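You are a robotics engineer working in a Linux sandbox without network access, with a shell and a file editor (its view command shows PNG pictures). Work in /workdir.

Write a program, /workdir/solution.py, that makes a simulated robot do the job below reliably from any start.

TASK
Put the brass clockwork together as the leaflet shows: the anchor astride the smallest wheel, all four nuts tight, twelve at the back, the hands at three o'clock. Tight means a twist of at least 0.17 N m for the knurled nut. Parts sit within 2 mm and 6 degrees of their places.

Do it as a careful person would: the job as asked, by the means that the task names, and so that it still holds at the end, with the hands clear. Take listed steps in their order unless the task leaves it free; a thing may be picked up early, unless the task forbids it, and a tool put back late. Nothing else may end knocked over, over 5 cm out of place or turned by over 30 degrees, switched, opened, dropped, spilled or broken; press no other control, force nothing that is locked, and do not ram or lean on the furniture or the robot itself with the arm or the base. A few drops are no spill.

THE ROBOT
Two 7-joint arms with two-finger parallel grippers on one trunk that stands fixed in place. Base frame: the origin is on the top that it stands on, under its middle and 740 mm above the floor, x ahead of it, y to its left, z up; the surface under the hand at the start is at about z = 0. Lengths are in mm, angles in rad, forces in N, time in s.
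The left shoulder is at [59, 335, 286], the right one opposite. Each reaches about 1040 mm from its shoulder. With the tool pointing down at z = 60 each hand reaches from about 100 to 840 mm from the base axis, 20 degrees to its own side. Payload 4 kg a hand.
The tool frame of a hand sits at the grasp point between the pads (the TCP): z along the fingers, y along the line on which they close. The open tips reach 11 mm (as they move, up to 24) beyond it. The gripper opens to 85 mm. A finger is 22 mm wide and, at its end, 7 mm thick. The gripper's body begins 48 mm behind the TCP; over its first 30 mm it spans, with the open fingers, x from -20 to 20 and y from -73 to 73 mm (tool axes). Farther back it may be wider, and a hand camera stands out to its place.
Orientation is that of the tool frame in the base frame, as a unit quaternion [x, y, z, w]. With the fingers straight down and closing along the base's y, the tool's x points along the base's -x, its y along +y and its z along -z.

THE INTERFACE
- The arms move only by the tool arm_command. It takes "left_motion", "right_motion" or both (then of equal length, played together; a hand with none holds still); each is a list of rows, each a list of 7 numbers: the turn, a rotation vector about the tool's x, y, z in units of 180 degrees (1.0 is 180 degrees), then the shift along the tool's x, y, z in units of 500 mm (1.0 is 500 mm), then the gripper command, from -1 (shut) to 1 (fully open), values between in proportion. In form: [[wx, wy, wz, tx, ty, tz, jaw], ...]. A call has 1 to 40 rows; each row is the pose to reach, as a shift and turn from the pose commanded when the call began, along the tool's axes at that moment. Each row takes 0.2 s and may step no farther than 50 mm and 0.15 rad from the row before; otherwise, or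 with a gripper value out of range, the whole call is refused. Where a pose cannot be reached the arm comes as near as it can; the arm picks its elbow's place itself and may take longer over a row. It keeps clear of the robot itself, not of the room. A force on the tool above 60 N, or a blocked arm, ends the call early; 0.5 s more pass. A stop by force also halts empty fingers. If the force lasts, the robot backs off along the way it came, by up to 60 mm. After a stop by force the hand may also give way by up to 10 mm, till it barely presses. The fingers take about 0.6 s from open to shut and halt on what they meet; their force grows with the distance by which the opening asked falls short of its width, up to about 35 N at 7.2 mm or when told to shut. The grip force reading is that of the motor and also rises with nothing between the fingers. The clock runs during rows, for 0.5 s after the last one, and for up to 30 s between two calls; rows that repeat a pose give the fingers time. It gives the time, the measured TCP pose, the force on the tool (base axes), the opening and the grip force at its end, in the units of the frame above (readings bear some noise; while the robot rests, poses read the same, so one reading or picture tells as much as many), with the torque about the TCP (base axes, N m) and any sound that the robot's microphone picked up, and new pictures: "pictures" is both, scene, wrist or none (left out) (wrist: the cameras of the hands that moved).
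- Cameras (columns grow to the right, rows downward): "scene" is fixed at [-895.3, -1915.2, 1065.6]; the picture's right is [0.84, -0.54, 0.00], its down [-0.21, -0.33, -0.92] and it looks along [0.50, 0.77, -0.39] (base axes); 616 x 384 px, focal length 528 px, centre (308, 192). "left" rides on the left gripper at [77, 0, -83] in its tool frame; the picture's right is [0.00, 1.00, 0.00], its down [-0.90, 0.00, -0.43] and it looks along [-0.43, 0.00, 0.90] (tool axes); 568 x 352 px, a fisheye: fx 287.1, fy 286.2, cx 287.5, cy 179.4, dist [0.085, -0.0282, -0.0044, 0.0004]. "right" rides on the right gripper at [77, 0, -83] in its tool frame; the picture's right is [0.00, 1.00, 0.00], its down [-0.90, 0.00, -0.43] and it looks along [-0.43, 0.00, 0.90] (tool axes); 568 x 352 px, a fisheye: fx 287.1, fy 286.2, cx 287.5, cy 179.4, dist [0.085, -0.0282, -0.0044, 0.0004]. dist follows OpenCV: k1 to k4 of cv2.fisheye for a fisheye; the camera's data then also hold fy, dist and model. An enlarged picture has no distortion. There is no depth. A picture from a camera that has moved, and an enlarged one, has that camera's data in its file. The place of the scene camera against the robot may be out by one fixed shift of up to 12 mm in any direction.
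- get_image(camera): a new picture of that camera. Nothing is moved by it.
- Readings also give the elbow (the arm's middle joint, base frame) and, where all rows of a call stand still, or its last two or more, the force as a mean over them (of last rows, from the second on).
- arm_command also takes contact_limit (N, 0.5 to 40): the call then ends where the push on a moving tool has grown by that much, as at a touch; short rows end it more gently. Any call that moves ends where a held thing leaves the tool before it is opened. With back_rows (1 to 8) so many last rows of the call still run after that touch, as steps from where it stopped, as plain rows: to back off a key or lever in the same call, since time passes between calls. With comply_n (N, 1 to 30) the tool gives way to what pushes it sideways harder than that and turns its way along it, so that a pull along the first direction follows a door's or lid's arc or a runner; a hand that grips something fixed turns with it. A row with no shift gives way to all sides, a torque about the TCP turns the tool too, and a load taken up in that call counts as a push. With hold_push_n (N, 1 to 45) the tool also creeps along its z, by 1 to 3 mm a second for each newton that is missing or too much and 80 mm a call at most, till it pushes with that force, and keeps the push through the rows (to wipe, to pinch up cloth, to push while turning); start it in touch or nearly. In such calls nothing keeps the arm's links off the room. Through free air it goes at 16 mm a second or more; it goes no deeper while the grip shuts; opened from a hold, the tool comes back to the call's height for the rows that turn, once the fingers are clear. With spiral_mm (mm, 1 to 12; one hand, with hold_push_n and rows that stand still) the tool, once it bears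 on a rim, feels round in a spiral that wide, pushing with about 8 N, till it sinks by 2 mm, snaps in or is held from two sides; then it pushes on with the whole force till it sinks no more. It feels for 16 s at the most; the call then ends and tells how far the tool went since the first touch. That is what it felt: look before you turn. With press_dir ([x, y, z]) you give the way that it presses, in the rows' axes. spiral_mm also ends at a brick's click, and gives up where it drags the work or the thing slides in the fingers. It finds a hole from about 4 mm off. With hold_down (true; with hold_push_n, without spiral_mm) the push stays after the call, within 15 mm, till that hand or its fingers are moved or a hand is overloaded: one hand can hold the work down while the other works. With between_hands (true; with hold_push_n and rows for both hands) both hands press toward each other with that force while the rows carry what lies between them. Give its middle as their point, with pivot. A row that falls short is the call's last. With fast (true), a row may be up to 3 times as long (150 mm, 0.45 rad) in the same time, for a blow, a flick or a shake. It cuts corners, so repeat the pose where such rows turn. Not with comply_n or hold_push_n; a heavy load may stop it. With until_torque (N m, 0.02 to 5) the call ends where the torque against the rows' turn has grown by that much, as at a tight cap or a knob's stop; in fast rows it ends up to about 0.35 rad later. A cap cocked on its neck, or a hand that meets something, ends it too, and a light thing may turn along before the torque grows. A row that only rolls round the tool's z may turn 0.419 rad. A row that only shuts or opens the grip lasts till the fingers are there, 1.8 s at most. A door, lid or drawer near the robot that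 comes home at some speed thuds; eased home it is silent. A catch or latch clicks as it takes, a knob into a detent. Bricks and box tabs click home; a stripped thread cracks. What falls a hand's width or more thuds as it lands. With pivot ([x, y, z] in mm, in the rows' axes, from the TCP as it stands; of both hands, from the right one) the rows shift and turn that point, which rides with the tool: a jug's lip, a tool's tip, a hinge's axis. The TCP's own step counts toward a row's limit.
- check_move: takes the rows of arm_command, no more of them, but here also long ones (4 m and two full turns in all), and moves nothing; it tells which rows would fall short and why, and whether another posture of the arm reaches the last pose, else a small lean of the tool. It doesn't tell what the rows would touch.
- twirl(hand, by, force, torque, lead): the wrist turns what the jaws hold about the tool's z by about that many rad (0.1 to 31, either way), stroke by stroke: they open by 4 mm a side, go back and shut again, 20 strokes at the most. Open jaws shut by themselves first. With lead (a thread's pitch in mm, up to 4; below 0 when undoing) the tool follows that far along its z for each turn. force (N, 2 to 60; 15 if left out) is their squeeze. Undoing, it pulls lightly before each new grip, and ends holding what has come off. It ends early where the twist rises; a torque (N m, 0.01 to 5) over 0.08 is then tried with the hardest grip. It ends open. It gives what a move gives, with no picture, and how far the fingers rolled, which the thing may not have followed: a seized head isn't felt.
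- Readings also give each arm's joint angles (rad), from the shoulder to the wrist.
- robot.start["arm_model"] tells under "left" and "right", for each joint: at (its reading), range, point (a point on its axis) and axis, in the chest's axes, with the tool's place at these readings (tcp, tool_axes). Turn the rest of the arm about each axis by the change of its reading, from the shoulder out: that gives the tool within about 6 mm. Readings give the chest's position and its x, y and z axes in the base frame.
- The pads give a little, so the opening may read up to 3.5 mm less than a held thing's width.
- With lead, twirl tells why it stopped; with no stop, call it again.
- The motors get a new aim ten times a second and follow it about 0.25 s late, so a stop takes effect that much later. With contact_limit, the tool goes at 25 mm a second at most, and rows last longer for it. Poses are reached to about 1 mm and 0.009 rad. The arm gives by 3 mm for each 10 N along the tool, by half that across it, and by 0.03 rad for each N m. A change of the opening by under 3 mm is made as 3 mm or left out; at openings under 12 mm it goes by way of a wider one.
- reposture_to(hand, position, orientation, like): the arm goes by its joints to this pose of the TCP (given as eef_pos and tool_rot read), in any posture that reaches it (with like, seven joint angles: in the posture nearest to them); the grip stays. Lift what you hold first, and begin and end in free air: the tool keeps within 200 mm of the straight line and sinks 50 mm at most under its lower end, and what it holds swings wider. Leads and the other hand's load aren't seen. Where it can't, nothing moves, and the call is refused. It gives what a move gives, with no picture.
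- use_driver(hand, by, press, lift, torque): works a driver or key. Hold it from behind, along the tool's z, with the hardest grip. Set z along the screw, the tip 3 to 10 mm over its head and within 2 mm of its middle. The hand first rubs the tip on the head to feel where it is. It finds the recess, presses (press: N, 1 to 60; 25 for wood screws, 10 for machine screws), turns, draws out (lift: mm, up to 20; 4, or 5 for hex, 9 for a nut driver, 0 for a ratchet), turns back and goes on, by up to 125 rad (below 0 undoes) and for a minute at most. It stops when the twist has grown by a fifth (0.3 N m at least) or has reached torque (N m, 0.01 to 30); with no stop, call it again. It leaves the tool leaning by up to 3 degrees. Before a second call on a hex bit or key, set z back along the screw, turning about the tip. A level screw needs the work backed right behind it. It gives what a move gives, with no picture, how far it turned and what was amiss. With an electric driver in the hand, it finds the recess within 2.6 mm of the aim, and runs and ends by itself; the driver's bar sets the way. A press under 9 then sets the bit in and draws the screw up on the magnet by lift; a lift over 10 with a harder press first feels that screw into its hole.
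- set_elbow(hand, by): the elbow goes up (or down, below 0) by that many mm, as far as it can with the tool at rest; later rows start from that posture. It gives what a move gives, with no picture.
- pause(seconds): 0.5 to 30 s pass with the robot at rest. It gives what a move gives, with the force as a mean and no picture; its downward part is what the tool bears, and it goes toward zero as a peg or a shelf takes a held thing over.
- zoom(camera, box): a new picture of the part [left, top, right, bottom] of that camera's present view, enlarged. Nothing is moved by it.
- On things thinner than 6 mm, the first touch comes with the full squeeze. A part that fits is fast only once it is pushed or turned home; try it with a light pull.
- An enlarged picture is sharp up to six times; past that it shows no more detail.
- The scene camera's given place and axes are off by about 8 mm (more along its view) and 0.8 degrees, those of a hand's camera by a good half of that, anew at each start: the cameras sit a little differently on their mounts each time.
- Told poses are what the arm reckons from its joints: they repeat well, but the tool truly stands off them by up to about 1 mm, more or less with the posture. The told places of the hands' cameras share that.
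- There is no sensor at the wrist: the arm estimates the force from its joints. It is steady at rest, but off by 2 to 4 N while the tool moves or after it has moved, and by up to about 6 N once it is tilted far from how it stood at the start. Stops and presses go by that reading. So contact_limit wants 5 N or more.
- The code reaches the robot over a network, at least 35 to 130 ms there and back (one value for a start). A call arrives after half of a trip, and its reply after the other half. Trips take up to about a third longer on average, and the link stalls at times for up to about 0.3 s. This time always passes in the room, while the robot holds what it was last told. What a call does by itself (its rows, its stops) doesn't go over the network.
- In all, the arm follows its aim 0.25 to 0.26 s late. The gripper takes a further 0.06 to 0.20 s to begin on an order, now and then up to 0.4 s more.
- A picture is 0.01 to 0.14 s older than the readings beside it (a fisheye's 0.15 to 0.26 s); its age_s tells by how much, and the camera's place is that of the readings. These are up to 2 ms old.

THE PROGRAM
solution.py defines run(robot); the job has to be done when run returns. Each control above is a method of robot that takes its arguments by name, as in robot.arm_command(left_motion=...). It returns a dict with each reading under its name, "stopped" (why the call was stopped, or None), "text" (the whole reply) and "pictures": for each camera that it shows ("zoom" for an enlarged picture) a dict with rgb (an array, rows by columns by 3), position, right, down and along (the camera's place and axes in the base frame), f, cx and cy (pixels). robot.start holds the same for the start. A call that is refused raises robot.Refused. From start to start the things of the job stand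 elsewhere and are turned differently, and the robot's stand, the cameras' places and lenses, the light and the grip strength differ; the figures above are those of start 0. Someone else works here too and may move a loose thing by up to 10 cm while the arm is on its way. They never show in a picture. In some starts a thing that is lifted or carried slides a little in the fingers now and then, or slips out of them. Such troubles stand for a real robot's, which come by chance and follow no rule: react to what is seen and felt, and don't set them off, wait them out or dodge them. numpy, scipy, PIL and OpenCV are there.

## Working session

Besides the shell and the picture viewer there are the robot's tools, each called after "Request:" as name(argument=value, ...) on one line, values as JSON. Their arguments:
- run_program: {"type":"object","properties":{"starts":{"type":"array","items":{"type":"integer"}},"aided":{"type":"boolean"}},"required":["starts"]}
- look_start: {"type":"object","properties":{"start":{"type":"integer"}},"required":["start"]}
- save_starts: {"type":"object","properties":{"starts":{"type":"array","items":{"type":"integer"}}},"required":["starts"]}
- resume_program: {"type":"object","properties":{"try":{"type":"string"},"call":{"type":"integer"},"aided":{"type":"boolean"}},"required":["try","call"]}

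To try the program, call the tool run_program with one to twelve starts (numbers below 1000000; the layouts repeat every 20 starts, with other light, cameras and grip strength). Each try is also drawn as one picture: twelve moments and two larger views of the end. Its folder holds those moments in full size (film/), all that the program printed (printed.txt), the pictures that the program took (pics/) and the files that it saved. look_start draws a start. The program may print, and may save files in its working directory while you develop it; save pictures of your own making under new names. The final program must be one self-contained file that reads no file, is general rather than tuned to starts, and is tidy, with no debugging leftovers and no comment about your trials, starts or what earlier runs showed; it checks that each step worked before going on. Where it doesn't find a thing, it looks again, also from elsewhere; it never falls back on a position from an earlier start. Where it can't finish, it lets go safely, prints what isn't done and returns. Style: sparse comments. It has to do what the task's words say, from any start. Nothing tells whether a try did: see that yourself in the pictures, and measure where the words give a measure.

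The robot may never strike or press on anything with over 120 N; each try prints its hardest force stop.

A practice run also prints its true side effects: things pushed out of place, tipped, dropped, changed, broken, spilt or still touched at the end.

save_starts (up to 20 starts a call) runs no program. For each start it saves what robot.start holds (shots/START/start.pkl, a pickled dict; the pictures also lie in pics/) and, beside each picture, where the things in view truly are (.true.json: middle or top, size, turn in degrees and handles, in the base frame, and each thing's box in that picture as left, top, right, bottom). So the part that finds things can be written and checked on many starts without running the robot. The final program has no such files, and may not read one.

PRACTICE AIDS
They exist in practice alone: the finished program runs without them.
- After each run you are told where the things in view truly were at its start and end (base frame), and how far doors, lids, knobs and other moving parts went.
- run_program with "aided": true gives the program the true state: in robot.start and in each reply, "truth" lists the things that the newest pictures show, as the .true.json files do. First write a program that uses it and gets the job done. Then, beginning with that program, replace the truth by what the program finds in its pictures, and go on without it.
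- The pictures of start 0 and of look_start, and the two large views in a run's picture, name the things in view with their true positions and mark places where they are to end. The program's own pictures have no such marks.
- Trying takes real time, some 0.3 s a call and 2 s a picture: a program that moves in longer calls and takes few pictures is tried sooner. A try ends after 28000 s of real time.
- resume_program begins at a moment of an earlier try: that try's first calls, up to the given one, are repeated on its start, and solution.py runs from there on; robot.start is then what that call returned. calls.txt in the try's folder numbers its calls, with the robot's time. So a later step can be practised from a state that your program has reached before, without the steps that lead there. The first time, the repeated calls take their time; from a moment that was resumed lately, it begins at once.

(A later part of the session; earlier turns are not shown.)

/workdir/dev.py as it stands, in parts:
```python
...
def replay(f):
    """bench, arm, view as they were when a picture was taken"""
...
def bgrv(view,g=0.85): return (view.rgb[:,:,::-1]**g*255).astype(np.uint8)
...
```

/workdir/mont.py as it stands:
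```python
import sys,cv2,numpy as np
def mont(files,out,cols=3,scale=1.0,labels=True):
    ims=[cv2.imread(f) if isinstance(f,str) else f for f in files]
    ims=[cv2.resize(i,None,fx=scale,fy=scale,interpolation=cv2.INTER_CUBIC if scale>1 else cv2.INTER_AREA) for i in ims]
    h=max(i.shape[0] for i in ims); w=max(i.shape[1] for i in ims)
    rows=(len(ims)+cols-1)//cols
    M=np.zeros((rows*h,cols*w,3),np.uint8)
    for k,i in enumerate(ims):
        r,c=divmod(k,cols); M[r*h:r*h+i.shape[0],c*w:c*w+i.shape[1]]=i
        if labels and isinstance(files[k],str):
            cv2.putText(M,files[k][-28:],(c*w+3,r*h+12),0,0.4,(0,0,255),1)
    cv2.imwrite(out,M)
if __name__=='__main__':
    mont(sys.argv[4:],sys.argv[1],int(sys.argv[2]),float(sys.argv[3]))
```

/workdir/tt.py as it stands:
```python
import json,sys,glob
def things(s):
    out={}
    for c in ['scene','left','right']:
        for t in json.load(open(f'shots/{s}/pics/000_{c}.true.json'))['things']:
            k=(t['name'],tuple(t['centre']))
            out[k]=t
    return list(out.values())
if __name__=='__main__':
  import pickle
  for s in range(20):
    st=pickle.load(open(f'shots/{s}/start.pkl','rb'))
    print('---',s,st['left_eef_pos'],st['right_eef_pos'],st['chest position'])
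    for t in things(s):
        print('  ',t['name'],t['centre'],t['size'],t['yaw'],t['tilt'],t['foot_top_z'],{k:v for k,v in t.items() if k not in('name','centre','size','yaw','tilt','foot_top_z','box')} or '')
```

```bash
cd /workdir && awk '$1>1300 && $1<1720' runs/037_start163/log.txt | grep -v -E "checkpoint|guide:|block: share" | cut -c1-150 | sed -E 's/^ *([0-9]+)\.[0-9] +[0-9]+ +/\1 /; s/ +/ /g' | head -110
```

```text
1301 [v133 take_stock right]
1301 [v134 take_stock right]
1301 nut: share 0.83 presence 1.00 tilt 0.000 moved [ 0.04 0.13 0.45 -1.98 -0.38 0. ]
1304 [v135 approach right]
1304 nut: share 0.78 presence 1.00 tilt 0.000 moved [ 0.19 -0.18 0.33 0. 0. -0. ]
1304 grip: right last True lean 0.00 tool 0.00
1310 gripped 23.2 24.2 [0.8, -0.3, 1.5] [ 0.12 -0.33 0.17 0. 0. -0.01]
1317 Setback: the nut left the fingers
1328 [v136 search_near left]
1328 plan nut: direct inf relay 15.4
1340 [v137 take_stock left]
1340 [v138 take_stock left]
1340 nut: share 0.34 presence 0.59 tilt 1.574 moved [ 2.18 1.31 0.8 2.96 -4.2 -4.02]
1343 [v139 search_near left]
1345 [v140 search_near left]
1345 Setback: the nut is not where it was
1349 [v141 take_stock left]
1349 [v142 take_stock left]
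1349 nut: share 0.53 presence 0.70 tilt 1.591 moved [ 0.26 -0.18 -0.21 6.53 -9.27 -2.05]
1349 plan nut: direct inf relay 15.6
1358 [v143 take_stock left]
1358 [v144 take_stock left]
1358 nut: share 0.33 presence 0.61 tilt 1.580 moved [ 2.16 1.47 0.07 -0.41 0.64 4.08]
1366 [v145 search_near left]
1370 [v146 search_near left]
1370 Setback: the nut is not where it was
1374 [v147 take_stock left]
1374 [v148 take_stock left]
1374 nut: share 0.40 presence 0.73 tilt 1.492 moved [ 0.03 0.1 -0.75 27.45 -37.45 -9.51]
1377 [v149 search_near left]
1379 [v150 search_near left]
1379 Setback: the nut is not where it was
1393 [v151 survey right]
1403 [v152 survey right]
1419 [v153 survey left]
1425 [v154 survey left]
1428 [v155 survey left]
1432 [v156 survey left]
1443 [v157 survey right]
1446 [v158 survey left]
1449 [v159 survey left]
1452 [v160 survey left]
1456 [v161 survey left]
1463 [v162 survey right]
1467 [v163 survey right]
1470 [v164 survey right]
1475 [v165 survey right]
1499 [v166 take_stock left]
1511 [v167 search_near left]
1514 [v168 search_near left]
1514 Setback: the nut is not where it was
1530 [v169 survey left]
1555 [v170 survey right]
1569 [v171 survey left]
1572 [v172 survey left]
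1576 [v173 survey right]
1588 [v174 survey left]
1599 [v175 survey right]
1603 [v176 survey left]
1606 [v177 survey left]
1610 [v178 survey left]
1613 [v179 survey left]
1618 [v180 survey right]
1622 [v181 survey right]
1625 [v182 survey right]
1628 [v183 survey right]
1634 [v184 take_stock left]
1634 [v185 take_stock left]
1634 nut: share 0.59 presence 0.68 tilt 1.593 moved [ 1.11 -0.19 1.16 17.11 -24.28 -3.69]
1634 plan nut: direct inf relay 14.6
1646 [v186 take_stock left]
1646 [v187 take_stock left]
1646 nut: share 0.55 presence 0.68 tilt 1.573 moved [ -1.04 -0.44 -0.12 11.11 -15.9 -5.89]
1649 [v188 approach left]
1649 nut: share 0.52 presence 0.61 tilt 1.577 moved [ 0.22 0.01 -0.33 -1.8 2.62 9.86]
1649 grip: left last False lean 1.20 tool 0.45
1655 lowered True [ 0.85 -0.26 -4.58 0. -0. 0.01] [0.1, -0.9, 2.4]
1657 gripped 24.0 23.6 [1.1, -1.5, 3.8] [-1.25 0.16 -1. 0. 0. -0. ]
1666 Setback: the nut left the fingers
1670 [v189 search_near left]
1673 [v190 take_stock left]
1673 [v191 take_stock left]
1673 nut: share 0.84 presence 1.00 tilt 0.000 moved [-0.14 -0.17 1.58 -0. 0.06 0. ]
1673 plan nut: direct 3.4 relay inf
1686 [v192 take_stock right]
1686 [v193 take_stock right]
1686 nut: share 0.84 presence 1.00 tilt 0.000 moved [ 0.13 0.32 1.15 0.01 -0.06 -0. ]
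1689 [v194 approach right]
1689 nut: share 0.81 presence 0.99 tilt 0.000 moved [ 0.46 0.07 1.08 0. -0. 0. ]
1689 grip: right last True lean 0.00 tool 0.00
1696 gripped 24.8 24.0 [1.4, 0.3, 0.7] [-0.41 -0.13 -0.45 0. 0. 0. ]
1700 [v195 gauge right]
1700 nut in hand: share 0.73 0.73 moved [-0.09 -0.99 0.07 -0. 0.01 0. ]
1700 [v196 sight_seat right]
1700 [v197 sight_seat right]
1705 lowered True [ 0.54 0.3 7.25 -0. -0. -0. ] [1.6, 0.5, -2.7]
1708 [v198 sits_right right]
1708 nut: share 0.80 presence 1.00 tilt 0.000 moved [-0.53 0.55 0.46 -0. 0. -0. ]
1708 confirm [-0.53 0.55 0.46 0. -0. -0. ]
```

```bash
cd /workdir && cat w1.py q15.py; awk '/checkpoint 15 /,0' runs/037_start148/log.txt | grep -v '\[v' | cut -c1-150 | sed -E 's/^ *([0-9]+)\.[0-9] +[0-9]+ +/\1 /; s/ +/ /g'
```

```text
from dev import *
import sys
R=sys.argv[1]; ims=[]
for n in sys.argv[2:]:
    b,arm,v=replay(f'runs/{R}/v{int(n):03d}.pkl')
    im=cv2.resize(bgrv(v),(420,420)); cv2.putText(im,f'{n} {v.who}',(4,14),0,0.5,(0,0,255),1); ims.append(im)
mont(ims,'v/a.png',min(4,len(ims)))
from dev import *
R=sys.argv[1]; kind=KINDS_[sys.argv[2]]; ims=[]
for n in sys.argv[3:]:
    b,arm,v=replay(f'runs/{R}/v{int(n):03d}.pkl'); t=next((a.load for a in b.arms if a.load),None) or b.one(kind)
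    im=overlay(v,[t.body],scale=1,spacing=8,others=b.backdrop(arm,t)); im=cv2.resize(im,(420,420)); cv2.putText(im,f'{n} {v.who} {arm.side}',(4,14),0,0.5,(0,0,255),1); ims.append(im)
mont(ims,'v/a.png',4)
1571 == checkpoint 15 after call 518
1571 plan hour hand: direct 4.3 relay inf
1585 flip test 0.62 0.45
1585 hour hand: share 0.62 presence 1.00 tilt 0.000 moved [-0.01 -0.02 0.11 -0.05 -0.07 -4.7 ]
1587 hour hand: share 0.84 presence 1.00 tilt 0.000 moved [-0.2 -0.64 -0.27 -0. -0. -3.74]
1587 grip: left last True lean 0.00 tool 0.00
1594 gripped 18.2 34.6 [0.3, 0.4, 2.4] [ 0.27 0.53 -0.54 -0.01 -0. -0. ]
1604 hour hand in hand: share 0.66 0.66 moved [-1.58 -0.42 -0.09 -0. -0.01 6.77]
1604 block: share 0.85 moved [ 0.13 -0.11 -0.04 0. 0. 0.45]
1604 guide: share 0.65 moved [-0.04 -0.07 0.05 0. -0. -0.11]
1611 lowered True [ 0.12 0.74 -0.02 -0. 0. 0. ] [1.1, 0.9, 1.8]
1614 hour hand: share 0.75 presence 0.96 tilt 0.000 moved [ 0.34 -0.37 1.03 0. 0. 5.3 ]
1614 confirm [ 0.34 -0.37 1.03 -0. -0. 0.01]
1614 == checkpoint 16 after call 540
1614 plan minute hand: direct 3.3 relay inf
1622 minute hand: share 0.75 presence 0.98 tilt 0.000 moved [-0.41 -0.19 -0.72 -0.09 -0.04 -1.84]
1624 minute hand: share 0.75 presence 1.00 tilt 0.000 moved [ 0.27 0.05 2.32 -0. 0. 0.26]
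1624 grip: left last True lean 0.00 tool 0.00
1630 gripped 13.9 34.8 [-0.8, 0.9, -0.1] [ 0.41 -0.4 -0.31 0. -0. -0. ]
1638 minute hand in hand: share 0.68 0.75 moved [-2.04 -0.5 1.7 -4.03 8.15 1.64]
1638 block: share 0.87 moved [0.11 0.1 0.17 0. 0. 0.16]
1638 guide: share 0.60 moved [ 0.06 -0.1 -0. -0. 0. -0.02]
1647 lowered True [-0.26 0.5 8.86 -0. -0. 0. ] [-0.1, 0.2, -0.2]
1654 felt [-0.56 1.5 -0.34 -0.02 -0.01 -0. ] [-0.9, -0.7, 0.0] ['the left tool went since the first touch: [-0.6, 1.0, -0.2]', 'stopped in 
1657 minute hand: share 0.66 presence 0.97 tilt 0.000 moved [ 0.26 1.95 -1.46 -0. 0. -50.39]
1657 confirm [ 0.26 1.95 -1.46 -0. -0. -0.05]
1657 == checkpoint 99 after call 563
```

```bash
cd /workdir && python w1.py 037_start163 136 137 138 142 144 148 166 187
```

```text
(no output)
```

View /workdir/v/a.png

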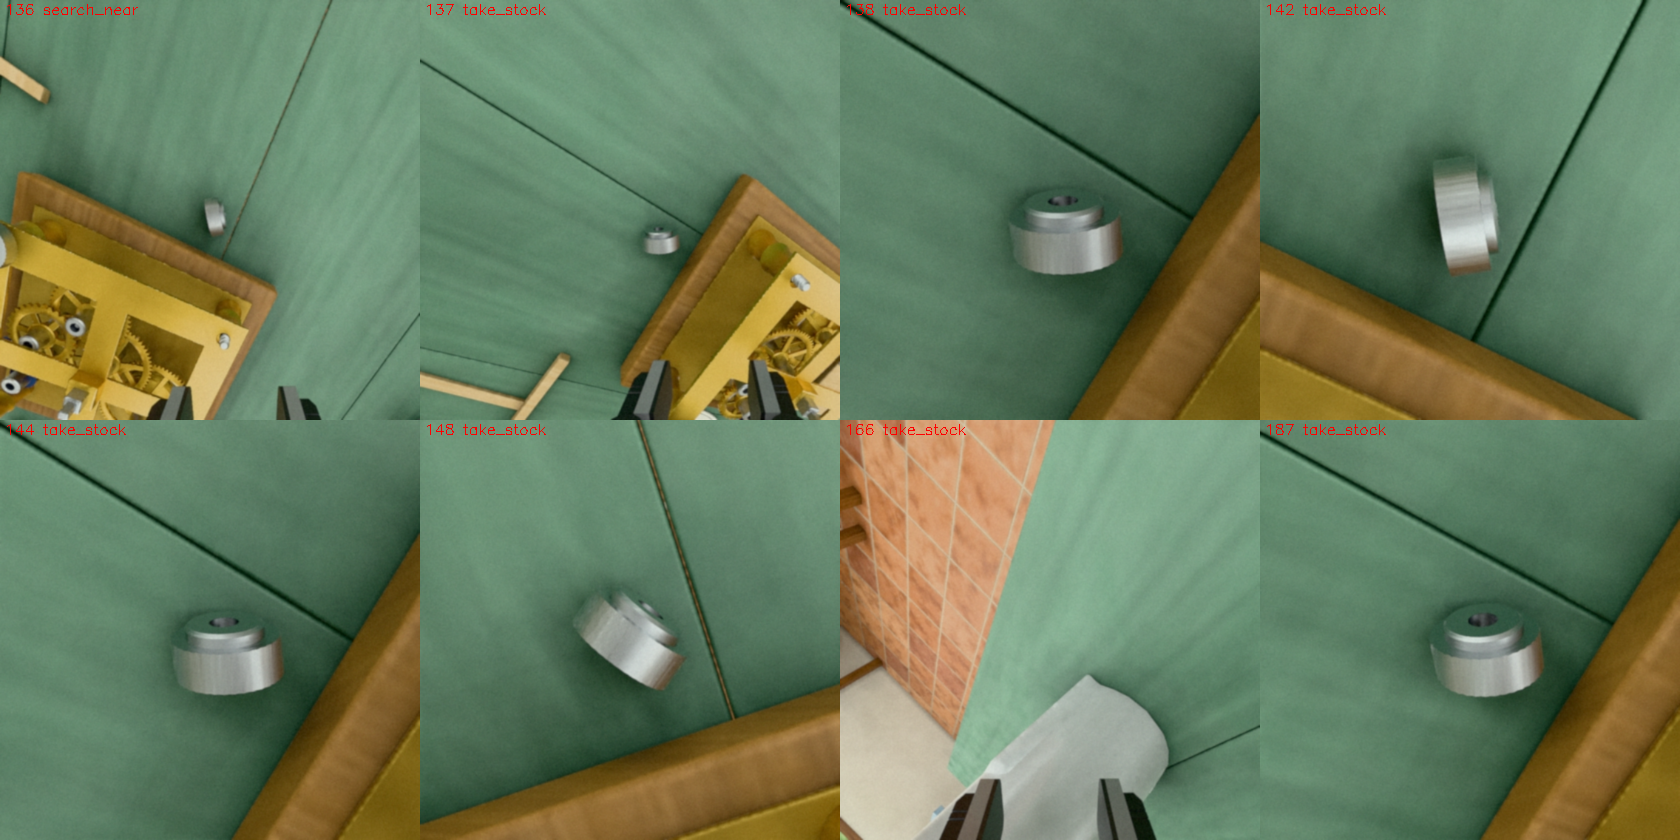

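```bash
cd /workdir && cat dev.py | head -60; grep -n -B1 -A8 "^NUT" src/c_parts.py; sed -n '/^class Kind/,/^[A-Z]* = /p' src/c_parts.py
```

```text
import glob,pickle,os,sys,time
for _f in sorted(glob.glob('/workdir/src/*.py')):
    exec(compile(open(_f).read(),_f,'exec'),globals())
np.set_printoptions(precision=2,suppress=True,linewidth=200)
from mont import mont
import tt
def loadr(f): return pickle.load(open(f,'rb'))
told=told_camera
def pic(f): return list(loadr(f)['pictures'].values())[0]
KINDS_={k.name:k for k in [*PARTS,BLOCK,TRAY,REST]}
class Fake:
    Refused=KeyError
    def __init__(s,n): s.start=loadr(f'/workdir/shots/{n%20}/start.pkl')
def replay(f):
    """bench, arm, view as they were when a picture was taken"""
    d=loadr(f); n=int(os.path.dirname(f).split('start')[-1].split('_')[0])
    b=globals().get('Job',Bench)(Fake(n)); b.arms[0].readings.update(d['readings']); b.outline=d['outline']
    for name,T,seated in d['things']:
        t=Thing(KINDS_[name],T); t.seated=seated; b.things.append(t)
    for t,x in zip(b.things,d.get('scores',())): t.score=x
    if d.get('wall') is not None: b.wall=[(LEAFLET,d['wall']@LEAFLET_LEAN),(WALL,d['wall'])]
    for a,(m,g,w,l,H) in zip(b.arms,d['arms']):
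        a.mount,a.gains,a.width,a.load,a.load_in_tool=m,g,w,(None if l is None else b.things[l]),H
    arm=b.arms[d['side']=='right']; p=dict(d['picture']); p['rgb']=cv2.imdecode(p['rgb'],1)
    v=View(p,told(p)@arm.mount,arm.gains,arm.hand()[:1]); v.picture=p; v.who=d['who']
    return b,arm,v
def bgrv(view,g=0.85): return (view.rgb[:,:,::-1]**g*255).astype(np.uint8)
PAL=np.array([[0,90,0],[0,200,255],[0,70,150],[150,200,230],[255,255,255],[90,0,90],[255,80,0],[0,0,255],[0,0,0]])
def paintim(P): 
    P=P[...,:8]; return (PAL[P.argmax(2)]*P.max(2)[...,None]).astype(np.uint8)
def overlay(view,scene,scale=2,spacing=5,crop=None,others=()):
    im=cv2.resize(bgrv(view),None,fx=scale,fy=scale,interpolation=cv2.INTER_CUBIC)
    for n,(shape,T) in enumerate(scene):
        local,normal,trust,p0,p1=view.edge_points(shape,T,scene[:n]+scene[n+1:]+list(others),spacing)
        if not len(local): continue
        uv=view.project(carry(T,local)); off,st=view.find_edges(uv,normal,p0,p1,2)
        for q,o,s in zip(uv,off,st):
            good=(s>0.15 and abs(o)<1.2)
            cv2.circle(im,tuple(np.rint(((q+0.5)*scale-0.5)*16).astype(int)),12,(255,255,0) if good else (255,0,255),-1,cv2.LINE_AA,4)
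    if crop is not None:
        u=(view.project(np.array(crop[0],float))*scale).astype(int); r=crop[1]
        im=cv2.getRectSubPix(im,(2*r,2*r),(float(u[0]),float(u[1])))
    return im
def show(b):
    for t in b.things:
        print(f'  {t.kind.name:13s}', t.middle.round(1), 'yaw %.0f tilt %.0f' % (np.degrees(heading(t.T[:3, 0])), np.degrees(tilt_of(t.T))), 'score %.2f' % getattr(t, 'score', 0))
87-             + [disc(4, 0, 2.52, SHINY, at) for at in STUDS], BRASS, PI / 2, (), (17.8, 4.5, 15.4), faces=4)
88:NUT = Kind('nut', [disc(12.4, 0, 11.9, SHINY, bore=3.35, rim=0.5)],
89-           WHITE, 0, [(PI / 2, 0)], (25, 2.5, 11.9), 24, half_turn(5.95), (25, 2.5, 11.9), count=4)
90-DIAL = Kind('dial', [disc(60, 0, 3, WHITE, bore=9), box(27, 27, 0, 12.8, BRASS, bore=19.1)],
91-            WHITE, PI / 2, (), (27, 4.8, 12.8), faces=4)
92-HOUR = hand('hour hand', 18, 11.1, 26.7, 38)
93-MINUTE = hand('minute hand', 14, 6.5, 44.2, 54)
94-PARTS = [*WHEELS, ANCHOR, PILLAR, PLATE, NUT, DIAL, HOUR, MINUTE]
95-KINDS = [BLOCK, TRAY, REST, *PARTS]
96-SURE = 0.68
class Kind:
    """A sort of thing.

    period: the least turn about its axis that leaves its looks the same (0: any).
    leans: the tilts, each with a roll about its axis, at which it may rest besides upright.
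    hold: width, lowest and highest level of the piece that the fingers take; faces: how many ways they fit it.
    flip: the half turn after which it looks much the same; under: the hold in that turned frame.
    """

    def __init__(self, name, prisms, paint, period, leans=(), hold=None, faces=24, flip=None, under=None, count=1):
        self.name, self.shape, self.paint, self.period, self.count = name, Shape(prisms), paint, period, count
        self.leans, self.hold, self.faces, self.flip, self.under = leans, hold, faces, flip, under
        self.reversible = under == hold
        self.radius = norm(self.shape.skin[:, :2], axis=1).max()


def half_turn(level, axis=(1, 0, 0)):
    return pose(2 * level * UP, PI * np.array(axis))


def arbor():
    return [disc(6, 0, 49, SHINY, bore=3.03), disc(5, 49, 50, SHINY, bore=3.03)]


def wheel(name, radius, inner, level, leans, barrel=0):
    prisms = [*arbor(), disc(radius - 1.1, level, level + 3, BRASS, bore=inner, rim=0.02),
              disc(9, level - 0.5, level + 3, BRASS), disc(8, level + 3, level + 4, BRASS),
              *(box(2 * inner + 2, 3.9, level + 0.1, level + 2.4, BRASS, turn=k * PI / 3) for k in range(3))]
    if barrel:
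        prisms.append(disc(barrel / 2, 1, 10, BRASS))
    leans = list(itertools.product(leans, (0, PI / 6)))
    return Kind(name, prisms, BRASS, PI / 3, leans, (12, max(30, level + 6), 50), 6, half_turn(level + 1.5),
                (barrel or 12, level + 5.5, 2 * level + 2))


def hand(name, hub, hole, spade, length):
    prisms = [box(hub, hub, 0, 10.1, DARK, bore=hole),
              box(4, length - hub / 2 - 4, 0, 1.7, DARK, (0, (length + hub / 2 - 4) / 2)),
              box(7, 7, 0, 1.7, DARK, (0, spade), PI / 4, trust=0.1)]
    return Kind(name, prisms, DARK, 2 * PI, (), (hub, 2.8, 10.1), 4, half_turn(0.85, (0, 1, 0)), (hub, -6, 1.7))


DECK, TOP = 28.0, 81.5
PINS = [(-28.2, -34.85), (0.0, 0.0), (33.25, 19.95), (9.4, 43.85), (-26.4, 50.15)]
```

```bash
cd /workdir && cat src/e_search.py; sed -n '/^def fit(/,$p' src/d_vision.py
```

```text
# ---------------------------------------------------------------- finding things

@functools.lru_cache(None)
def stances(kind):
    """The ways in which a thing may rest, upright first, each as poses of all yaws with its middle over the origin."""
    def rested(turn, lean=0, roll=0):
        T = yawed(turn) @ pose(turn=(0, lean, 0)) @ yawed(roll)
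        return shifted(T, -carry(T, kind.shape.middle) * (1, 1, 0) - lowest([(kind.shape, T)]) * UP)

    count = max(1, round(kind.period / np.clip(8 / kind.shape.radius, 0.08, 0.26)))
    return [[rested(kind.period * k / count) for k in range(count)],
            *([rested(PI * k / 10, *lean) for k in range(20)] for lean in kind.leans)]


class Search:
    """What the known things leave unexplained in a view, and templates matched to that."""

    def __init__(self, view, scene, ground, on_table):
        self.view, self.scene, self.ground, self.on_table = view, list(scene), ground, on_table
        self.uv = np.dstack(np.meshgrid(*(np.arange(0, n, 2.0) for n in view.size)))
        self.rays = view.rays(self.uv).reshape(-1, 3)
        self.paints = view.paints[::2, ::2]
        self.depth = np.full(len(self.rays), np.inf)
        self.paint = np.full(len(self.rays), TABLE)
        self.explain(self.scene + view.hiding)

    def explain(self, bodies):
        depth, paint, _ = cast(bodies, self.view.eye, self.rays)
        nearer = depth < self.depth
        self.depth[nearer], self.paint[nearer] = depth[nearer], paint[nearer]
        shape = self.paints.shape[:2]
        paint, reach = self.paint.reshape(shape), np.ones((5, 5), np.uint8)
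        known = np.dstack([cv2.dilate((paint == k).astype(np.uint8), reach) for k in range(SHINY + 1)])
        self.loose = np.maximum(0, self.paints - (self.paints * known).max(2, keepdims=True)) * (1 - known[..., SHINY:])
        self.loose[..., TABLE] = self.loose[..., SHINY] = 0
        level = np.where(np.isfinite(self.depth), self.view.eye[2] + self.depth * self.rays[:, 2], -1)
        self.level = level.reshape(shape).astype(np.float32)

    def seeds(self, kind):
        """Places where enough unexplained paint of the kind's colour lies together."""
        height = kind.shape.middle[2]
        scale = 2 * (self.view.eye[2] - height) / max(0.5, -self.view.camera[2, 2]) / self.view.f
        size = 0.5 * kind.shape.radius / scale
        mass = cv2.GaussianBlur(self.loose[..., kind.paint] * (self.rays[:, 2] < -0.35).reshape(self.uv.shape[:2]),
                                (0, 0), size, borderType=cv2.BORDER_CONSTANT)
        peaks = (mass == ndimage.maximum_filter(mass, 2 * int(size) + 1)) & (mass > 0.04)
        spots = []
        for uv in self.uv[peaks][np.argsort(-mass[peaks])]:
            for level in (TOP, DECK, 0):
                spot = self.view.onto(uv, level + height)
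                if self.ground(spot) >= level:
                    break
            if self.on_table(spot) > -0.5 * kind.shape.radius:
                spots.append(spot)
        return spots[:10]

    def match(self, kind, poses, seed, slack=0.6):
        """The best of the poses shifted near the seed, and its quality up to 1."""
        view, radius = self.view, kind.shape.radius
        step = radius / 15
        n = int(15 / max(0.5, unit(view.eye - seed)[2])) + 3
        m = n + int(15 * slack)
        cells = np.dstack([*np.mgrid[-m:m + 1, -m:m + 1], np.zeros((2 * m + 1,) * 2)]) * step + seed
        uv = view.project(cells)
        blur = max(0.3, 0.2 * step * view.f / norm(view.eye - seed))
        used = {WHITE if paint == SHINY else paint for paint in kind.shape.paint}
        patch = {k: view.sample(cv2.GaussianBlur(self.loose[..., k], (0, 0), blur), uv / 2) for k in used}
        seen = (view.shows(uv) & (view.sample(self.level, uv / 2) < seed[2] + 3 + 5 * (kind in WHEELS)))
        seen = seen.astype(np.float32)
        rays = unit(cells[m - n:m + n + 1, m - n:m + n + 1].reshape(-1, 3) - view.eye)

        def total(image, mask):
            return cv2.matchTemplate(image, mask.astype(np.float32), cv2.TM_CCORR)

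        best, floor = (-1.0, None), self.ground(seed)
        for T in poses:
            T = shifted(T, (*seed[:2], floor))
            paint = cast([(kind.shape, T)], view.eye, rays)[1].reshape(2 * n + 1, -1)
            on = (paint != TABLE) & (paint != SHINY)
            ring = ndimage.binary_dilation(paint != TABLE, iterations=2) & (paint == TABLE)
            shown = total(seen, on)
            quality = sum(total(patch[k] * seen, paint == k) for k in used) / (shown + 1e-3)
            quality -= 0.8 * total(patch[kind.paint] * seen, ring) / (total(seen, ring) + 1e-3)
            quality *= ramp(shown / max(1, on.sum()), *((0.1, 0.3) if radius > 85 else (0.5, 0.85)))
            i = np.unravel_index(quality.argmax(), quality.shape)
            if quality[i] > best[0]:
                best = quality[i], shifted(T, (np.r_[i, m - n] - (m - n)) * step)
        return best

    def best(self, kind, seed, poses):
        """A fitted thing of this kind near the seed and in this stance, if there is one."""
        quality, T = self.match(kind, poses, seed)
        if quality < 0.25:
            return None
        middle, leaning = carry(T, kind.shape.middle), tilt_of(T) > 0.1
        if leaning:
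            poses = [yawed(turn) @ shifted(T, -np.r_[middle[:2], self.ground(seed)]) for turn in np.arange(-3, 4) * 0.08]
        quality, T = self.match(kind, poses, np.r_[middle[:2], seed[2]], 0.2)
        if quality < 0.3:
            return None
        size = kind.shape.radius / 15 * self.view.f / norm(self.view.eye - seed)
        lean = 0.15 if leaning else 0.03 if kind in (PLATE, *WHEELS) else 0.003
        settings = ([8, 8, 3 if lean > 0.01 else 0.5, lean, lean, 0.2], self.scene,
                    np.geomspace(max(3, 1.5 * size), 2, 5), 4)
        found = fit([self.view], kind.shape, T, *settings)
        if found.share < 0.72 and not kind.reversible and kind.under:
            over = fit([self.view], kind.shape, flipped(kind, found.T, self.view.eye, self.ground(seed)), *settings)
            found = over if over.share > found.share + 0.1 else found
        thing = Thing(kind, found.T, (quality + found.share) / 2)
        if kind not in PARTS:
            return thing if self.on_table(thing.middle) > 0 and (kind is not TRAY or thing.score > 0.62) else None
        if not self.view.shows(self.view.project(carry(thing.T, kind.shape.skin))).all():
            thing.score *= 0.88
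        return thing

    def find(self, wanted):
        """Things of the wanted kinds (listed once for each that is missing), the surest first."""
        wanted, found = list(wanted), []
        for count, needed in ((1, SURE), (None, 0.5)):
            offers = [self.best(kind, seed, poses) for kind in dict.fromkeys(wanted)
                      for seed in self.seeds(kind) for poses in stances(kind)[:count]]
            for thing in sorted(filter(None, offers), key=lambda thing: -thing.score):
                if thing.score < needed:
                    break
                if thing.kind in wanted and all(norm(thing.middle - other.middle) > 20 for other in found):
                    found.append(thing)
                    wanted.remove(thing.kind)
                    self.scene.append(thing.body)
                    self.explain([thing.body])
        return found


def find_leaflet(views, on_table):
    """The leaflet's pose, from the longest straight border of white on green well inside the table."""
    points, inward = [], []
    for view in views:
        green, white = (cv2.GaussianBlur(view.paints[..., k], (0, 0), 1.5) for k in (TABLE, WHITE))
        v, u = np.nonzero((green > 0.4) & (white > 0.25) & view.downward)
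        uv, slope = np.c_[u, v].astype(float), np.dstack(np.gradient(green)[::-1])[v, u]
        points.append(view.onto(uv, 0))
        inward.append(view.onto(uv - unit(slope), 0) - points[-1])
    points, inward = np.vstack(points), np.vstack(inward)
    inside = np.array([on_table(p) > 70 for p in points], bool)
    points, inward, best = points[inside], inward[inside], (32, None)
    for angle in np.arange(0, 2 * PI, 0.015):
        local = carry(yawed(-angle), points[inward @ flat(angle) > 0])
        if len(local) < 50:
            continue
        cells = np.histogram2d(local[:, 0], local[:, 1], 240, [(-1200, 1200)] * 2)[0] > 0
        cells = cells[1:] | cells[:-1]
        lengths = ndimage.uniform_filter1d(cells.astype(float), 42, axis=1) * 42
        i, j = np.unravel_index(lengths.argmax(), lengths.shape)
        if lengths[i, j] > best[0]:
            near = (np.abs(local[:, :2] - (10 * i - 1190, 10 * j - 1200)) < (10, 230)).all(1)
            best = lengths[i, j], carry(yawed(angle), local[near]), angle
    if best[1] is None:
        return None
    *along, x, y = cv2.fitLine(best[1][:, :2].astype(np.float32), cv2.DIST_HUBER, 0, 0.1, 0.001).ravel()
    foot = yawed(best[2] + wrap(heading(np.array(along)) - PI / 2 - best[2], PI), (x, y, 0))
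    ends = np.percentile(carry(inv(foot), best[1])[:, 1], (0.5, 99.5))
    return foot @ pose((0, ends.mean(), 0))
def fit(views, shape, T, spread, others=(), reaches=(8, 5, 3, 2, 2), spacing=6.0):
    """Refines a pose by the edges in the views; spread is the start's uncertainty, as a step."""
    start, prior = T, np.diag(1 / np.square(spread))
    share, info = 0.0, np.zeros((6, 6))
    for reach in reaches:
        found = []
        for view in views:
            local, normal, trust, p0, p1 = view.edge_points(shape, T, others, spacing)
            if len(local):
                uv = view.project(carry(T, local))
                offset, strength = view.find_edges(uv, normal, p0, p1, reach)
                found.append((view, local, normal, uv + offset[:, None] * normal, trust, strength))
        if not found:
            break
        trust, strength = (np.concatenate([f[k] for f in found]) for k in (4, 5))
        for width in np.geomspace(1.3 * reach, max(1.2, 0.5 * reach), 4):
            error, slope = [], []
            for view, local, normal, target, _, _ in found:
                P = carry(T, local)
                uv = view.project(P)
                error.append(((target - uv) * normal).sum(1))
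                depth = (P - view.eye) @ view.camera[:3, 2]
                pull = np.c_[view.f * normal, -((uv - view.centre) * normal).sum(1)] / depth[:, None]
                pull = pull @ view.camera[:3, :3].T
                slope.append(np.c_[pull, np.cross(P - T[:3, 3], pull)])
            error, slope = np.concatenate(error), np.vstack(slope)
            weight = trust * strength * np.maximum(0, 1 - (error / width) ** 2) ** 2 / (0.75 * reach) ** 2
            info = slope.T @ (slope * weight[:, None])
            T = nudged(T, np.linalg.solve(info + prior, slope.T @ (weight * error) + prior @ gap(T, start)))
        share = (trust * (strength > 0.15) * (np.abs(error) < 1.2)).sum() / trust.sum()
    return Fit(T, share, info)


def fit_about(hop, views, shape, T, *settings):
    """A fit from T, or from starts hop mm round it if that one is poor."""
    best = fit(views, shape, T, *settings)
    for angle in np.arange(6) * PI / 3:
        if best.share > 0.62:
            break
        found = fit(views, shape, shifted(T, hop * flat(angle)), *settings)
        best = found if found.share > best.share + 0.04 else best
    return best


def flipped(kind, T, eye, ground):
    """The pose in which a part would look much the same from the eye if it rested the other way up."""
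    T = T @ kind.flip
    sight = T[:3, 3] - eye
    return shifted(T, sight * (ground - lowest([(kind.shape, T)])) / min(sight[2], -50))


def solve_mount(sightings):
    """A camera's offset from its told pose, the block's pose and the worst misfit.

    Each sighting is the told pose, the block's pose in the camera's frame, and its information matrix.
    """
    told, seen, _ = sightings[-1]
    level = yawed(heading((told @ seen)[:3, 0]), (told @ seen)[:3, 3] * (1, 1, 0))
    noise = np.diag(np.square([0.3, 0.3, 0.3, 0.0015, 0.0015, 0.0015]))
    weights = [np.linalg.cholesky(inv(inv(info + 1e-6 * np.eye(6)) + noise)).T for _, _, info in sightings]

    def misfit(x):
        mount, block = pose(x[:3], x[3:6]), nudged(level, x[6:])
        errors = [weight @ gap(block, told @ mount @ seen) for (told, seen, _), weight in zip(sightings, weights)]
        return np.concatenate([x / (5, 5, 7, 0.015, 0.015, 0.015, 30, 30, 0.4, 0.001, 0.001, 0.1), *errors])

    x = least_squares(misfit, np.zeros(12), loss='soft_l1', f_scale=2, x_scale=[1, 1, 1, 0.003, 0.003, 0.003] * 2).x
    return pose(x[:3], x[3:6]), nudged(level, x[6:]), np.abs(misfit(x)[12:]).max()
```

```bash
cd /workdir && grep -c "nut left the fingers" runs/0[2-3]*/log.txt | grep -v ':0'; awk '$1>1320 && $1<1600' runs/037_start149/log.txt | grep -v -E "checkpoint|guide:|block: share" | cut -c1-120 | sed -E 's/^ *([0-9]+)\.[0-9] +[0-9]+ +/\1 /; s/ +/ /g; s/moved.*//; s/take_stock/ts/; s/search_near/sn/' | tr '\n' ';' | cut -c1-3000; cat q18.py
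```

```text
runs/027_start117/log.txt:1
runs/032_start121/log.txt:1
runs/032_start133/log.txt:2
runs/032_start136/log.txt:5
runs/037_start149/log.txt:1
runs/037_start163/log.txt:2
1321 [v138 ts left];1321 [v139 ts left];1321 nut: share 0.85 presence 1.00 tilt 0.000 ;1323 [v140 approach left];1323 nut: share 0.79 presence 1.00 tilt 0.000 ;1323 grip: left last True lean 0.00 tool 0.00;1329 gripped 23.1 25.7 [-1.7, 1.3, 1.5] [ 0.54 0.27 0.2 0. 0. -0. ];1332 Setback: the nut left the fingers;1335 [v141 sn left];1337 [v142 sn left];1340 [v143 ts left];1340 [v144 ts left];1340 nut: share 0.44 presence 0.75 tilt 1.637 ;1342 [v145 sn left];1345 [v146 sn left];1345 Setback: the nut is not where it was;1349 [v147 ts left];1349 [v148 ts left];1349 nut: share 0.50 presence 0.77 tilt 1.548 ;1349 plan nut: direct inf relay 9.5;1360 [v149 ts left];1360 [v150 ts left];1360 nut: share 0.23 presence 0.67 tilt 0.000 ;1364 [v151 sn left];1366 [v152 sn left];1366 Setback: the nut is not where it was;1374 [v153 survey right];1377 [v154 ts right];1377 [v155 ts right];1377 nut: share 0.49 presence 0.95 tilt 1.501 ;1377 plan nut: direct inf relay inf;1377 Setback: no grip on the nut;1383 [v156 ts right];1383 [v157 ts right];1383 nut: share 0.00 presence -1.00 tilt 1.501 ;1385 [v158 sn right];1390 [v159 sn right];1390 Setback: the nut is not where it was;1393 [v160 survey right];1401 [v161 survey left];1405 [v162 survey right];1409 [v163 survey left];1412 [v164 survey left];1415 [v165 survey right];1418 [v166 survey right];1423 [v167 survey right];1432 [v168 survey right];1445 [v169 ts left];1445 [v170 ts left];1445 nut: share 0.47 presence 0.77 tilt 1.569 ;1445 plan nut: direct inf relay 10.2;1454 [v171 ts left];1454 [v172 ts left];1454 nut: share 0.23 presence 0.64 tilt 0.000 ;1462 [v173 sn right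];1462 Setback: the nut is not where it was;1470 [v174 ts left];1470 [v175 ts left];1470 nut: share 0.54 presence 0.75 tilt 1.572 ;1470 plan nut: direct inf relay 10.5;1476 [v176 ts left];1476 [v177 ts left];1476 nut: share 0.27 presence 0.60 tilt 0.068 ;1484 [v178 sn right];1488 [v179 sn right];1488 Setback: the nut is not where it was;1491 [v180 survey right];1496 [v181 ts left];1496 [v182 ts left];1496 nut: share 0.40 presence 0.74 tilt 1.664 ;1499 [v183 sn left];1505 [v184 sn left];1505 Setback: the nut is not where it was;1509 [v185 survey right];1512 [v186 survey left];1520 [v187 survey left];1523 [v188 survey left];1526 [v189 survey right];1530 [v190 survey right];1534 [v191 survey right];1539 [v192 survey left];1554 [v193 survey right];1565 [v194 survey left];1572 [v195 survey left];1581 [v196 survey right];1585 [v197 ts left];1585 [v198 ts left];1585 nut: share 0.51 presence 0.75 tilt 1.575 ;1585 plan nut: direct inf relay 10.0;1592 [v199 ts left];1592 [v200 ts left];1592 nut: share 0.61 presence 0.61 tilt 1.561 ;1595 [v201 approach left];1595 nut: share 0.70 presence 0.87 tilt 1.558 ;1595 grip: left last False lean 1.05 tool 0.53;
"""drop a kind in each stance at random places and see whether the mock gets it seated"""
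from mock import *
import builtins
P=builtins.print
kind=KINDS_[sys.argv[1]]; N=int(sys.argv[2]); cks=['060','103','106','113','69','110']
for seed in range(int(os.environ.get('S0',0)),N):
    ck=['60','103','106','113','69','110','115'][seed%7]
    b=load(f'cks/start{ck}/ck_S.pkl'); b.rnd=np.random.default_rng(seed); LOG.clear()
    k=next(n for n,s in enumerate(b.steps) if s.kind is kind); step=b.steps[k]
    for s in b.steps[:k]:
        t=next(t for t in b.all_of(s.kind) if not t.seated); t.T=b.seats(s)[0]; t.seated=True; s.part=t
    thing=b.one(kind); b.things=[t for t in b.things if t.kind is not kind]
    if seed%2: thing.T=shifted(thing.T,(b.one(BLOCK).middle-thing.middle)*b.rnd.uniform(0,0.7))
    tilts=stance_list(kind)[1:]; tilt=tilts[seed%len(tilts)]
    b.land(thing,tilt,40); b.discover(None,None); t0=time.time(); end='ok'
    try: b.persist(b.assemble,step,attempts=5)
    except Setback as e: end='FAILED'
    P(seed,ck,end,'cpu %.0f'%(time.time()-t0),' | '.join(l.replace('grip: ','').replace('last ','').replace(kind.name+' ','')[:44] for l in LOG if l.startswith(('landed','grip:','handed','Setb','!!')))[:330],flush=True)
```

```bash
cd /workdir && python w1.py 037_start149 144 148 150 155 157 170 200 201; for r in 027_start117 032_start121 032_start133 032_start136; do echo "# $r"; awk '/nut left the fingers/{f=1;c=0} f&&/^.{13}nut: share/{print prev, $3,$5,$9; c++; if(c>2)f=0} /\[v/{prev=$3}' runs/$r/log.txt | tr '\n' ';'; echo; done
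```

```text
# 027_start117
[v119 nut: 0.81 0.000;[v120 nut: 0.78 0.000;[v124 nut: 0.79 0.000;
# 032_start121
[v129 nut: 0.83 0.000;[v131 nut: 0.77 0.000;[v132 nut: 0.73 0.000;
# 032_start133
[v196 nut: 0.34 1.531;[v215 nut: 0.67 1.576;[v217 nut: 0.53 1.564;[v228 nut: 0.54 0.000;[v230 nut: 0.56 0.000;[v231 nut: 0.52 0.000;
# 032_start136
[v288 nut: 0.86 0.000;[v290 nut: 0.82 0.000;[v291 nut: 0.79 0.000;[v324 nut: 0.84 0.000;[v326 nut: 0.84 0.000;[v327 nut: 0.80 0.000;[v432 nut: 0.84 0.000;[v434 nut: 0.82 0.000;[v435 nut: 0.72 0.000;[v462 nut: 0.85 0.000;[v464 nut: 0.84 0.000;[v465 nut: 0.81 0.000;[v468 nut: 0.84 0.000;[v470 nut: 0.82 0.000;[v471 nut: 0.77 0.000;
```

View /workdir/v/a.png

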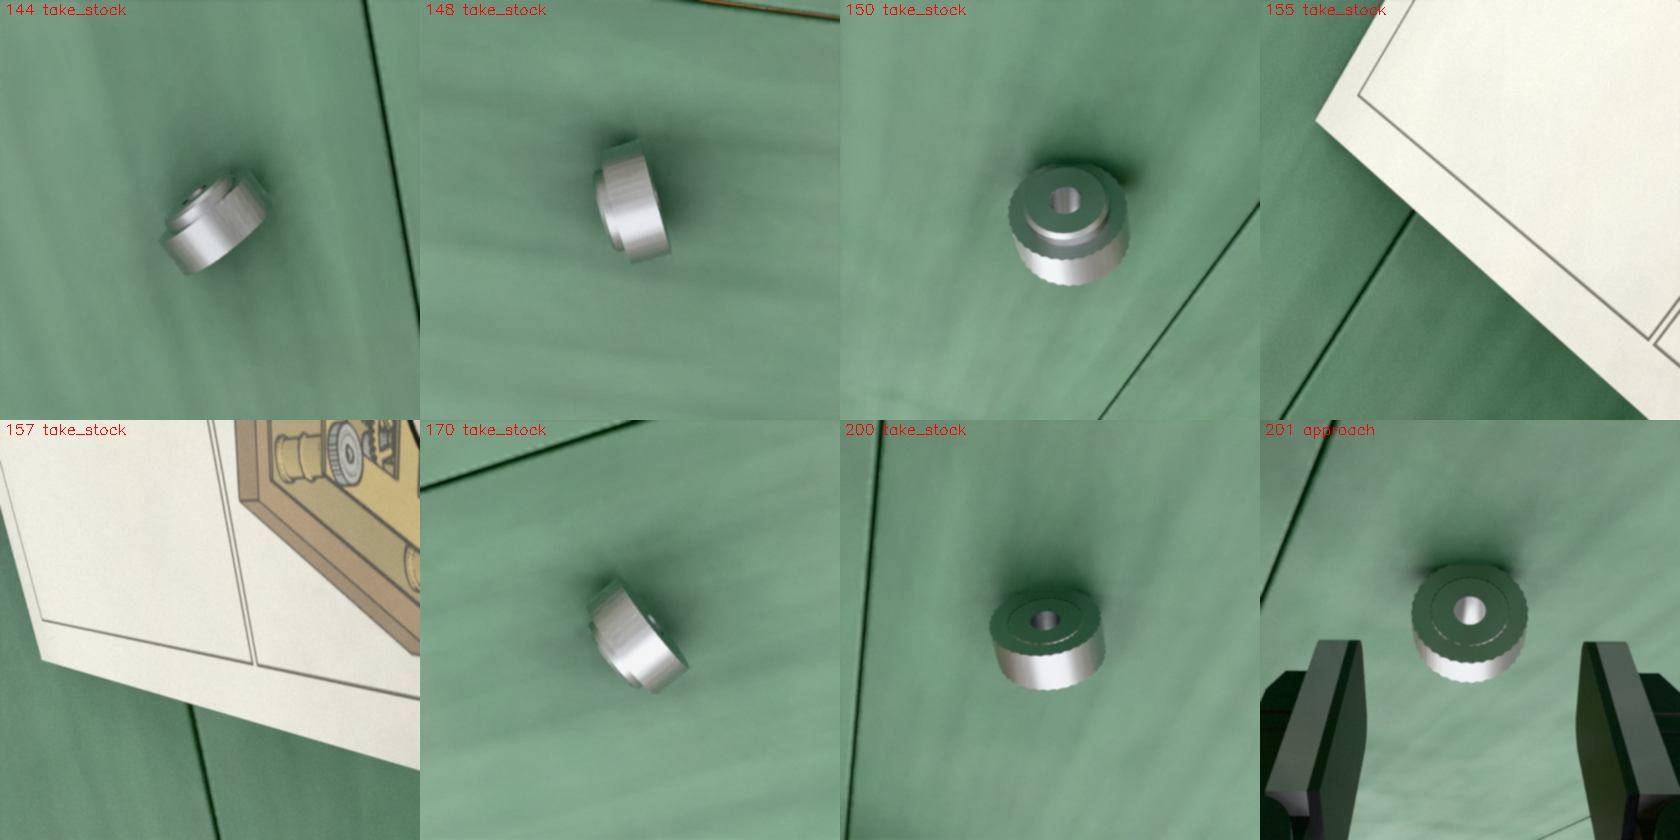

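```bash
cd /workdir && cat > w2.py <<'E'
from dev import *
ims=[]
for a in sys.argv[1:]:
    R,n=a.split(':'); b,arm,v=replay(glob.glob(f'runs/{R}*'.replace('_','_start'))[0]+f'/v{int(n):03d}.pkl')
    im=bgrv(v); h=im.shape[0]; im=cv2.resize(im[h//5:h*4//5,h//5:h*4//5],(300,300)); cv2.putText(im,f'{a} {v.who}',(4,14),0,0.5,(0,0,255),1); ims.append(im)
mont(ims,'v/a.png',min(5,len(ims)))
E
python w2.py 037_163:135 037_163:191 037_163:194 037_163:198 032_133:228 032_133:231 027_117:119 032_121:129 032_136:288 032_136:432; sed -n '/^def disc/,/^def box/p;/^def box/,/^class/p' src/b_shapes.py; sed -n '/def edge_points/,/def presence/p' src/d_vision.py
```

```text
def disc(radius, z0, z1, paint, at=(0, 0), bore=0.0, trust=1.0, rim=None, solid=True):
    """An upright cylinder; trust weighs its edges in a fit, rim its outer ones; a thing rests on the solid ones."""
    return [1, *at, 0, radius, radius, bore, z0, z1, paint, trust, trust if rim is None else rim, solid]


def box(length, width, z0, z1, paint, at=(0, 0), turn=0.0, bore=0.0, trust=1.0):
def box(length, width, z0, z1, paint, at=(0, 0), turn=0.0, bore=0.0, trust=1.0):
    return [0, *at, turn, length / 2, width / 2, bore / 2, z0, z1, paint, trust, trust, True]


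def span(lo, hi, origin, ray):
    ray = np.where(np.abs(ray) < 1e-9, 1e-9, ray)
    a, b = (lo - origin) / ray, (hi - origin) / ray
    return np.minimum(a, b), np.maximum(a, b)


class Shape:
    def edge_points(self, shape, T, others, spacing):
        """The shape's visible edge points with their normals in the picture and the paints on both sides."""
        scale = norm(carry(T, shape.middle) - self.eye) / self.f
        local, tangent, trust = shape.edges(carry(inv(T), self.eye), spacing * scale)
        P = carry(T, local)
        uv = self.project(P)
        along = self.project(P + 0.1 * tangent @ T[:3, :3].T) - uv
        keep = self.shows(uv, 6) & (norm(along, axis=1) > 0.02 / scale)
        local, P, uv, trust, along = local[keep], P[keep], uv[keep], trust[keep], unit(along[keep])
        normal = along[:, ::-1] * (1, -1)
        scene = [(shape, T), *others, *self.hiding]
        (d0, p0, s0), (d1, p1, s1) = (cast(scene, self.eye, self.rays(uv + k * normal)) for k in (-0.8, 0.8))
        reach = norm(P - self.eye, axis=1)
        slack = 1.0 + 4 * scale
        keep = (cast(scene, self.eye, unit(P - self.eye))[0] > reach - slack) & (s0 != s1)
        keep &= np.minimum(d0, d1) > reach - 2 * slack
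        with np.errstate(invalid='ignore'):
            level = (s0 % 2 == 1) & (s1 % 2 == 1) & (np.abs(d0 - d1) < slack)
        keep &= ((s0 // 1000 == 0) | (s1 // 1000 == 0)) & ~(level & (p0 == p1))
        trust = trust * np.where(p0 == p1, 0.3, 1.0)
        return local[keep], normal[keep], trust[keep], p0[keep], p1[keep]

    def find_edges(self, uv, normal, paint0, paint1, reach):
        """Offset of the best edge along each normal, in pixels, and its strength from 0 to 1."""
        s = np.arange(-reach - 1.5, reach + 1.6, 0.5)
        grid = uv[:, None] + s[:, None] * normal[:, None]
        side = normal[:, None, ::-1] * (1, -1)
        colour = sum(self.sample(self.lab, grid + k * side) for k in (-1.2, 0, 1.2)) / 3
        slope = norm(colour[:, 4:] - colour[:, :-4], axis=2)
        s = s[2:-2]
        score = np.sqrt(slope) * np.exp(-0.5 * (s / (0.8 * reach)) ** 2)
        if reach > 2.5:
            rows = np.arange(len(uv))[:, None]
            for paint, k in ((paint0, -2.0), (paint1, 2.0)):
                at = np.rint(np.clip(grid[:, 2:-2] + k * normal[:, None], 0, self.size - 1)).astype(int)
                score = score * (0.3 + self.paints[at[..., 1], at[..., 0], paint[rows]])
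        peak = (slope[:, 1:-1] >= slope[:, :-2]) & (slope[:, 1:-1] > slope[:, 2:])
        i = (score[:, 1:-1] * peak).argmax(1)
        rows = np.arange(len(uv))
        a, b, c = (slope[rows, i + k] for k in range(3))
        offset = s[i + 1] + 0.25 * np.clip((a - c) / np.minimum(a - 2 * b + c, -1e-6), -1, 1)
        return offset, ramp(b, 2.5, 14) * peak[rows, i]


class Fit:
    """A fitted pose, the share of its edges that were found, and its information matrix."""

    def __init__(self, T, share=0.0, info=None):
        self.T, self.share, self.info = T, share, info


def fit(views, shape, T, spread, others=(), reaches=(8, 5, 3, 2, 2), spacing=6.0):
    """Refines a pose by the edges in the views; spread is the start's uncertainty, as a step."""
    start, prior = T, np.diag(1 / np.square(spread))
    share, info = 0.0, np.zeros((6, 6))
    for reach in reaches:
        found = []
        for view in views:
            local, normal, trust, p0, p1 = view.edge_points(shape, T, others, spacing)
            if len(local):
                uv = view.project(carry(T, local))
                offset, strength = view.find_edges(uv, normal, p0, p1, reach)
                found.append((view, local, normal, uv + offset[:, None] * normal, trust, strength))
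        if not found:
            break
        trust, strength = (np.concatenate([f[k] for f in found]) for k in (4, 5))
        for width in np.geomspace(1.3 * reach, max(1.2, 0.5 * reach), 4):
            error, slope = [], []
            for view, local, normal, target, _, _ in found:
                P = carry(T, local)
                uv = view.project(P)
                error.append(((target - uv) * normal).sum(1))
                depth = (P - view.eye) @ view.camera[:3, 2]
                pull = np.c_[view.f * normal, -((uv - view.centre) * normal).sum(1)] / depth[:, None]
                pull = pull @ view.camera[:3, :3].T
                slope.append(np.c_[pull, np.cross(P - T[:3, 3], pull)])
            error, slope = np.concatenate(error), np.vstack(slope)
            weight = trust * strength * np.maximum(0, 1 - (error / width) ** 2) ** 2 / (0.75 * reach) ** 2
            info = slope.T @ (slope * weight[:, None])
            T = nudged(T, np.linalg.solve(info + prior, slope.T @ (weight * error) + prior @ gap(T, start)))
        share = (trust * (strength > 0.15) * (np.abs(error) < 1.2)).sum() / trust.sum()
    return Fit(T, share, info)


def fit_about(hop, views, shape, T, *settings):
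    """A fit from T, or from starts hop mm round it if that one is poor."""
    best = fit(views, shape, T, *settings)
    for angle in np.arange(6) * PI / 3:
        if best.share > 0.62:
            break
        found = fit(views, shape, shifted(T, hop * flat(angle)), *settings)
        best = found if found.share > best.share + 0.04 else best
    return best


def flipped(kind, T, eye, ground):
    """The pose in which a part would look much the same from the eye if it rested the other way up."""
    T = T @ kind.flip
    sight = T[:3, 3] - eye
    return shifted(T, sight * (ground - lowest([(kind.shape, T)])) / min(sight[2], -50))


def solve_mount(sightings):
    """A camera's offset from its told pose, the block's pose and the worst misfit.

    Each sighting is the told pose, the block's pose in the camera's frame, and its information matrix.
    """
    told, seen, _ = sightings[-1]
    level = yawed(heading((told @ seen)[:3, 0]), (told @ seen)[:3, 3] * (1, 1, 0))
    noise = np.diag(np.square([0.3, 0.3, 0.3, 0.0015, 0.0015, 0.0015]))
    weights = [np.linalg.cholesky(inv(inv(info + 1e-6 * np.eye(6)) + noise)).T for _, _, info in sightings]

    def misfit(x):
        mount, block = pose(x[:3], x[3:6]), nudged(level, x[6:])
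        errors = [weight @ gap(block, told @ mount @ seen) for (told, seen, _), weight in zip(sightings, weights)]
        return np.concatenate([x / (5, 5, 7, 0.015, 0.015, 0.015, 30, 30, 0.4, 0.001, 0.001, 0.1), *errors])

    x = least_squares(misfit, np.zeros(12), loss='soft_l1', f_scale=2, x_scale=[1, 1, 1, 0.003, 0.003, 0.003] * 2).x
    return pose(x[:3], x[3:6]), nudged(level, x[6:]), np.abs(misfit(x)[12:]).max()
```

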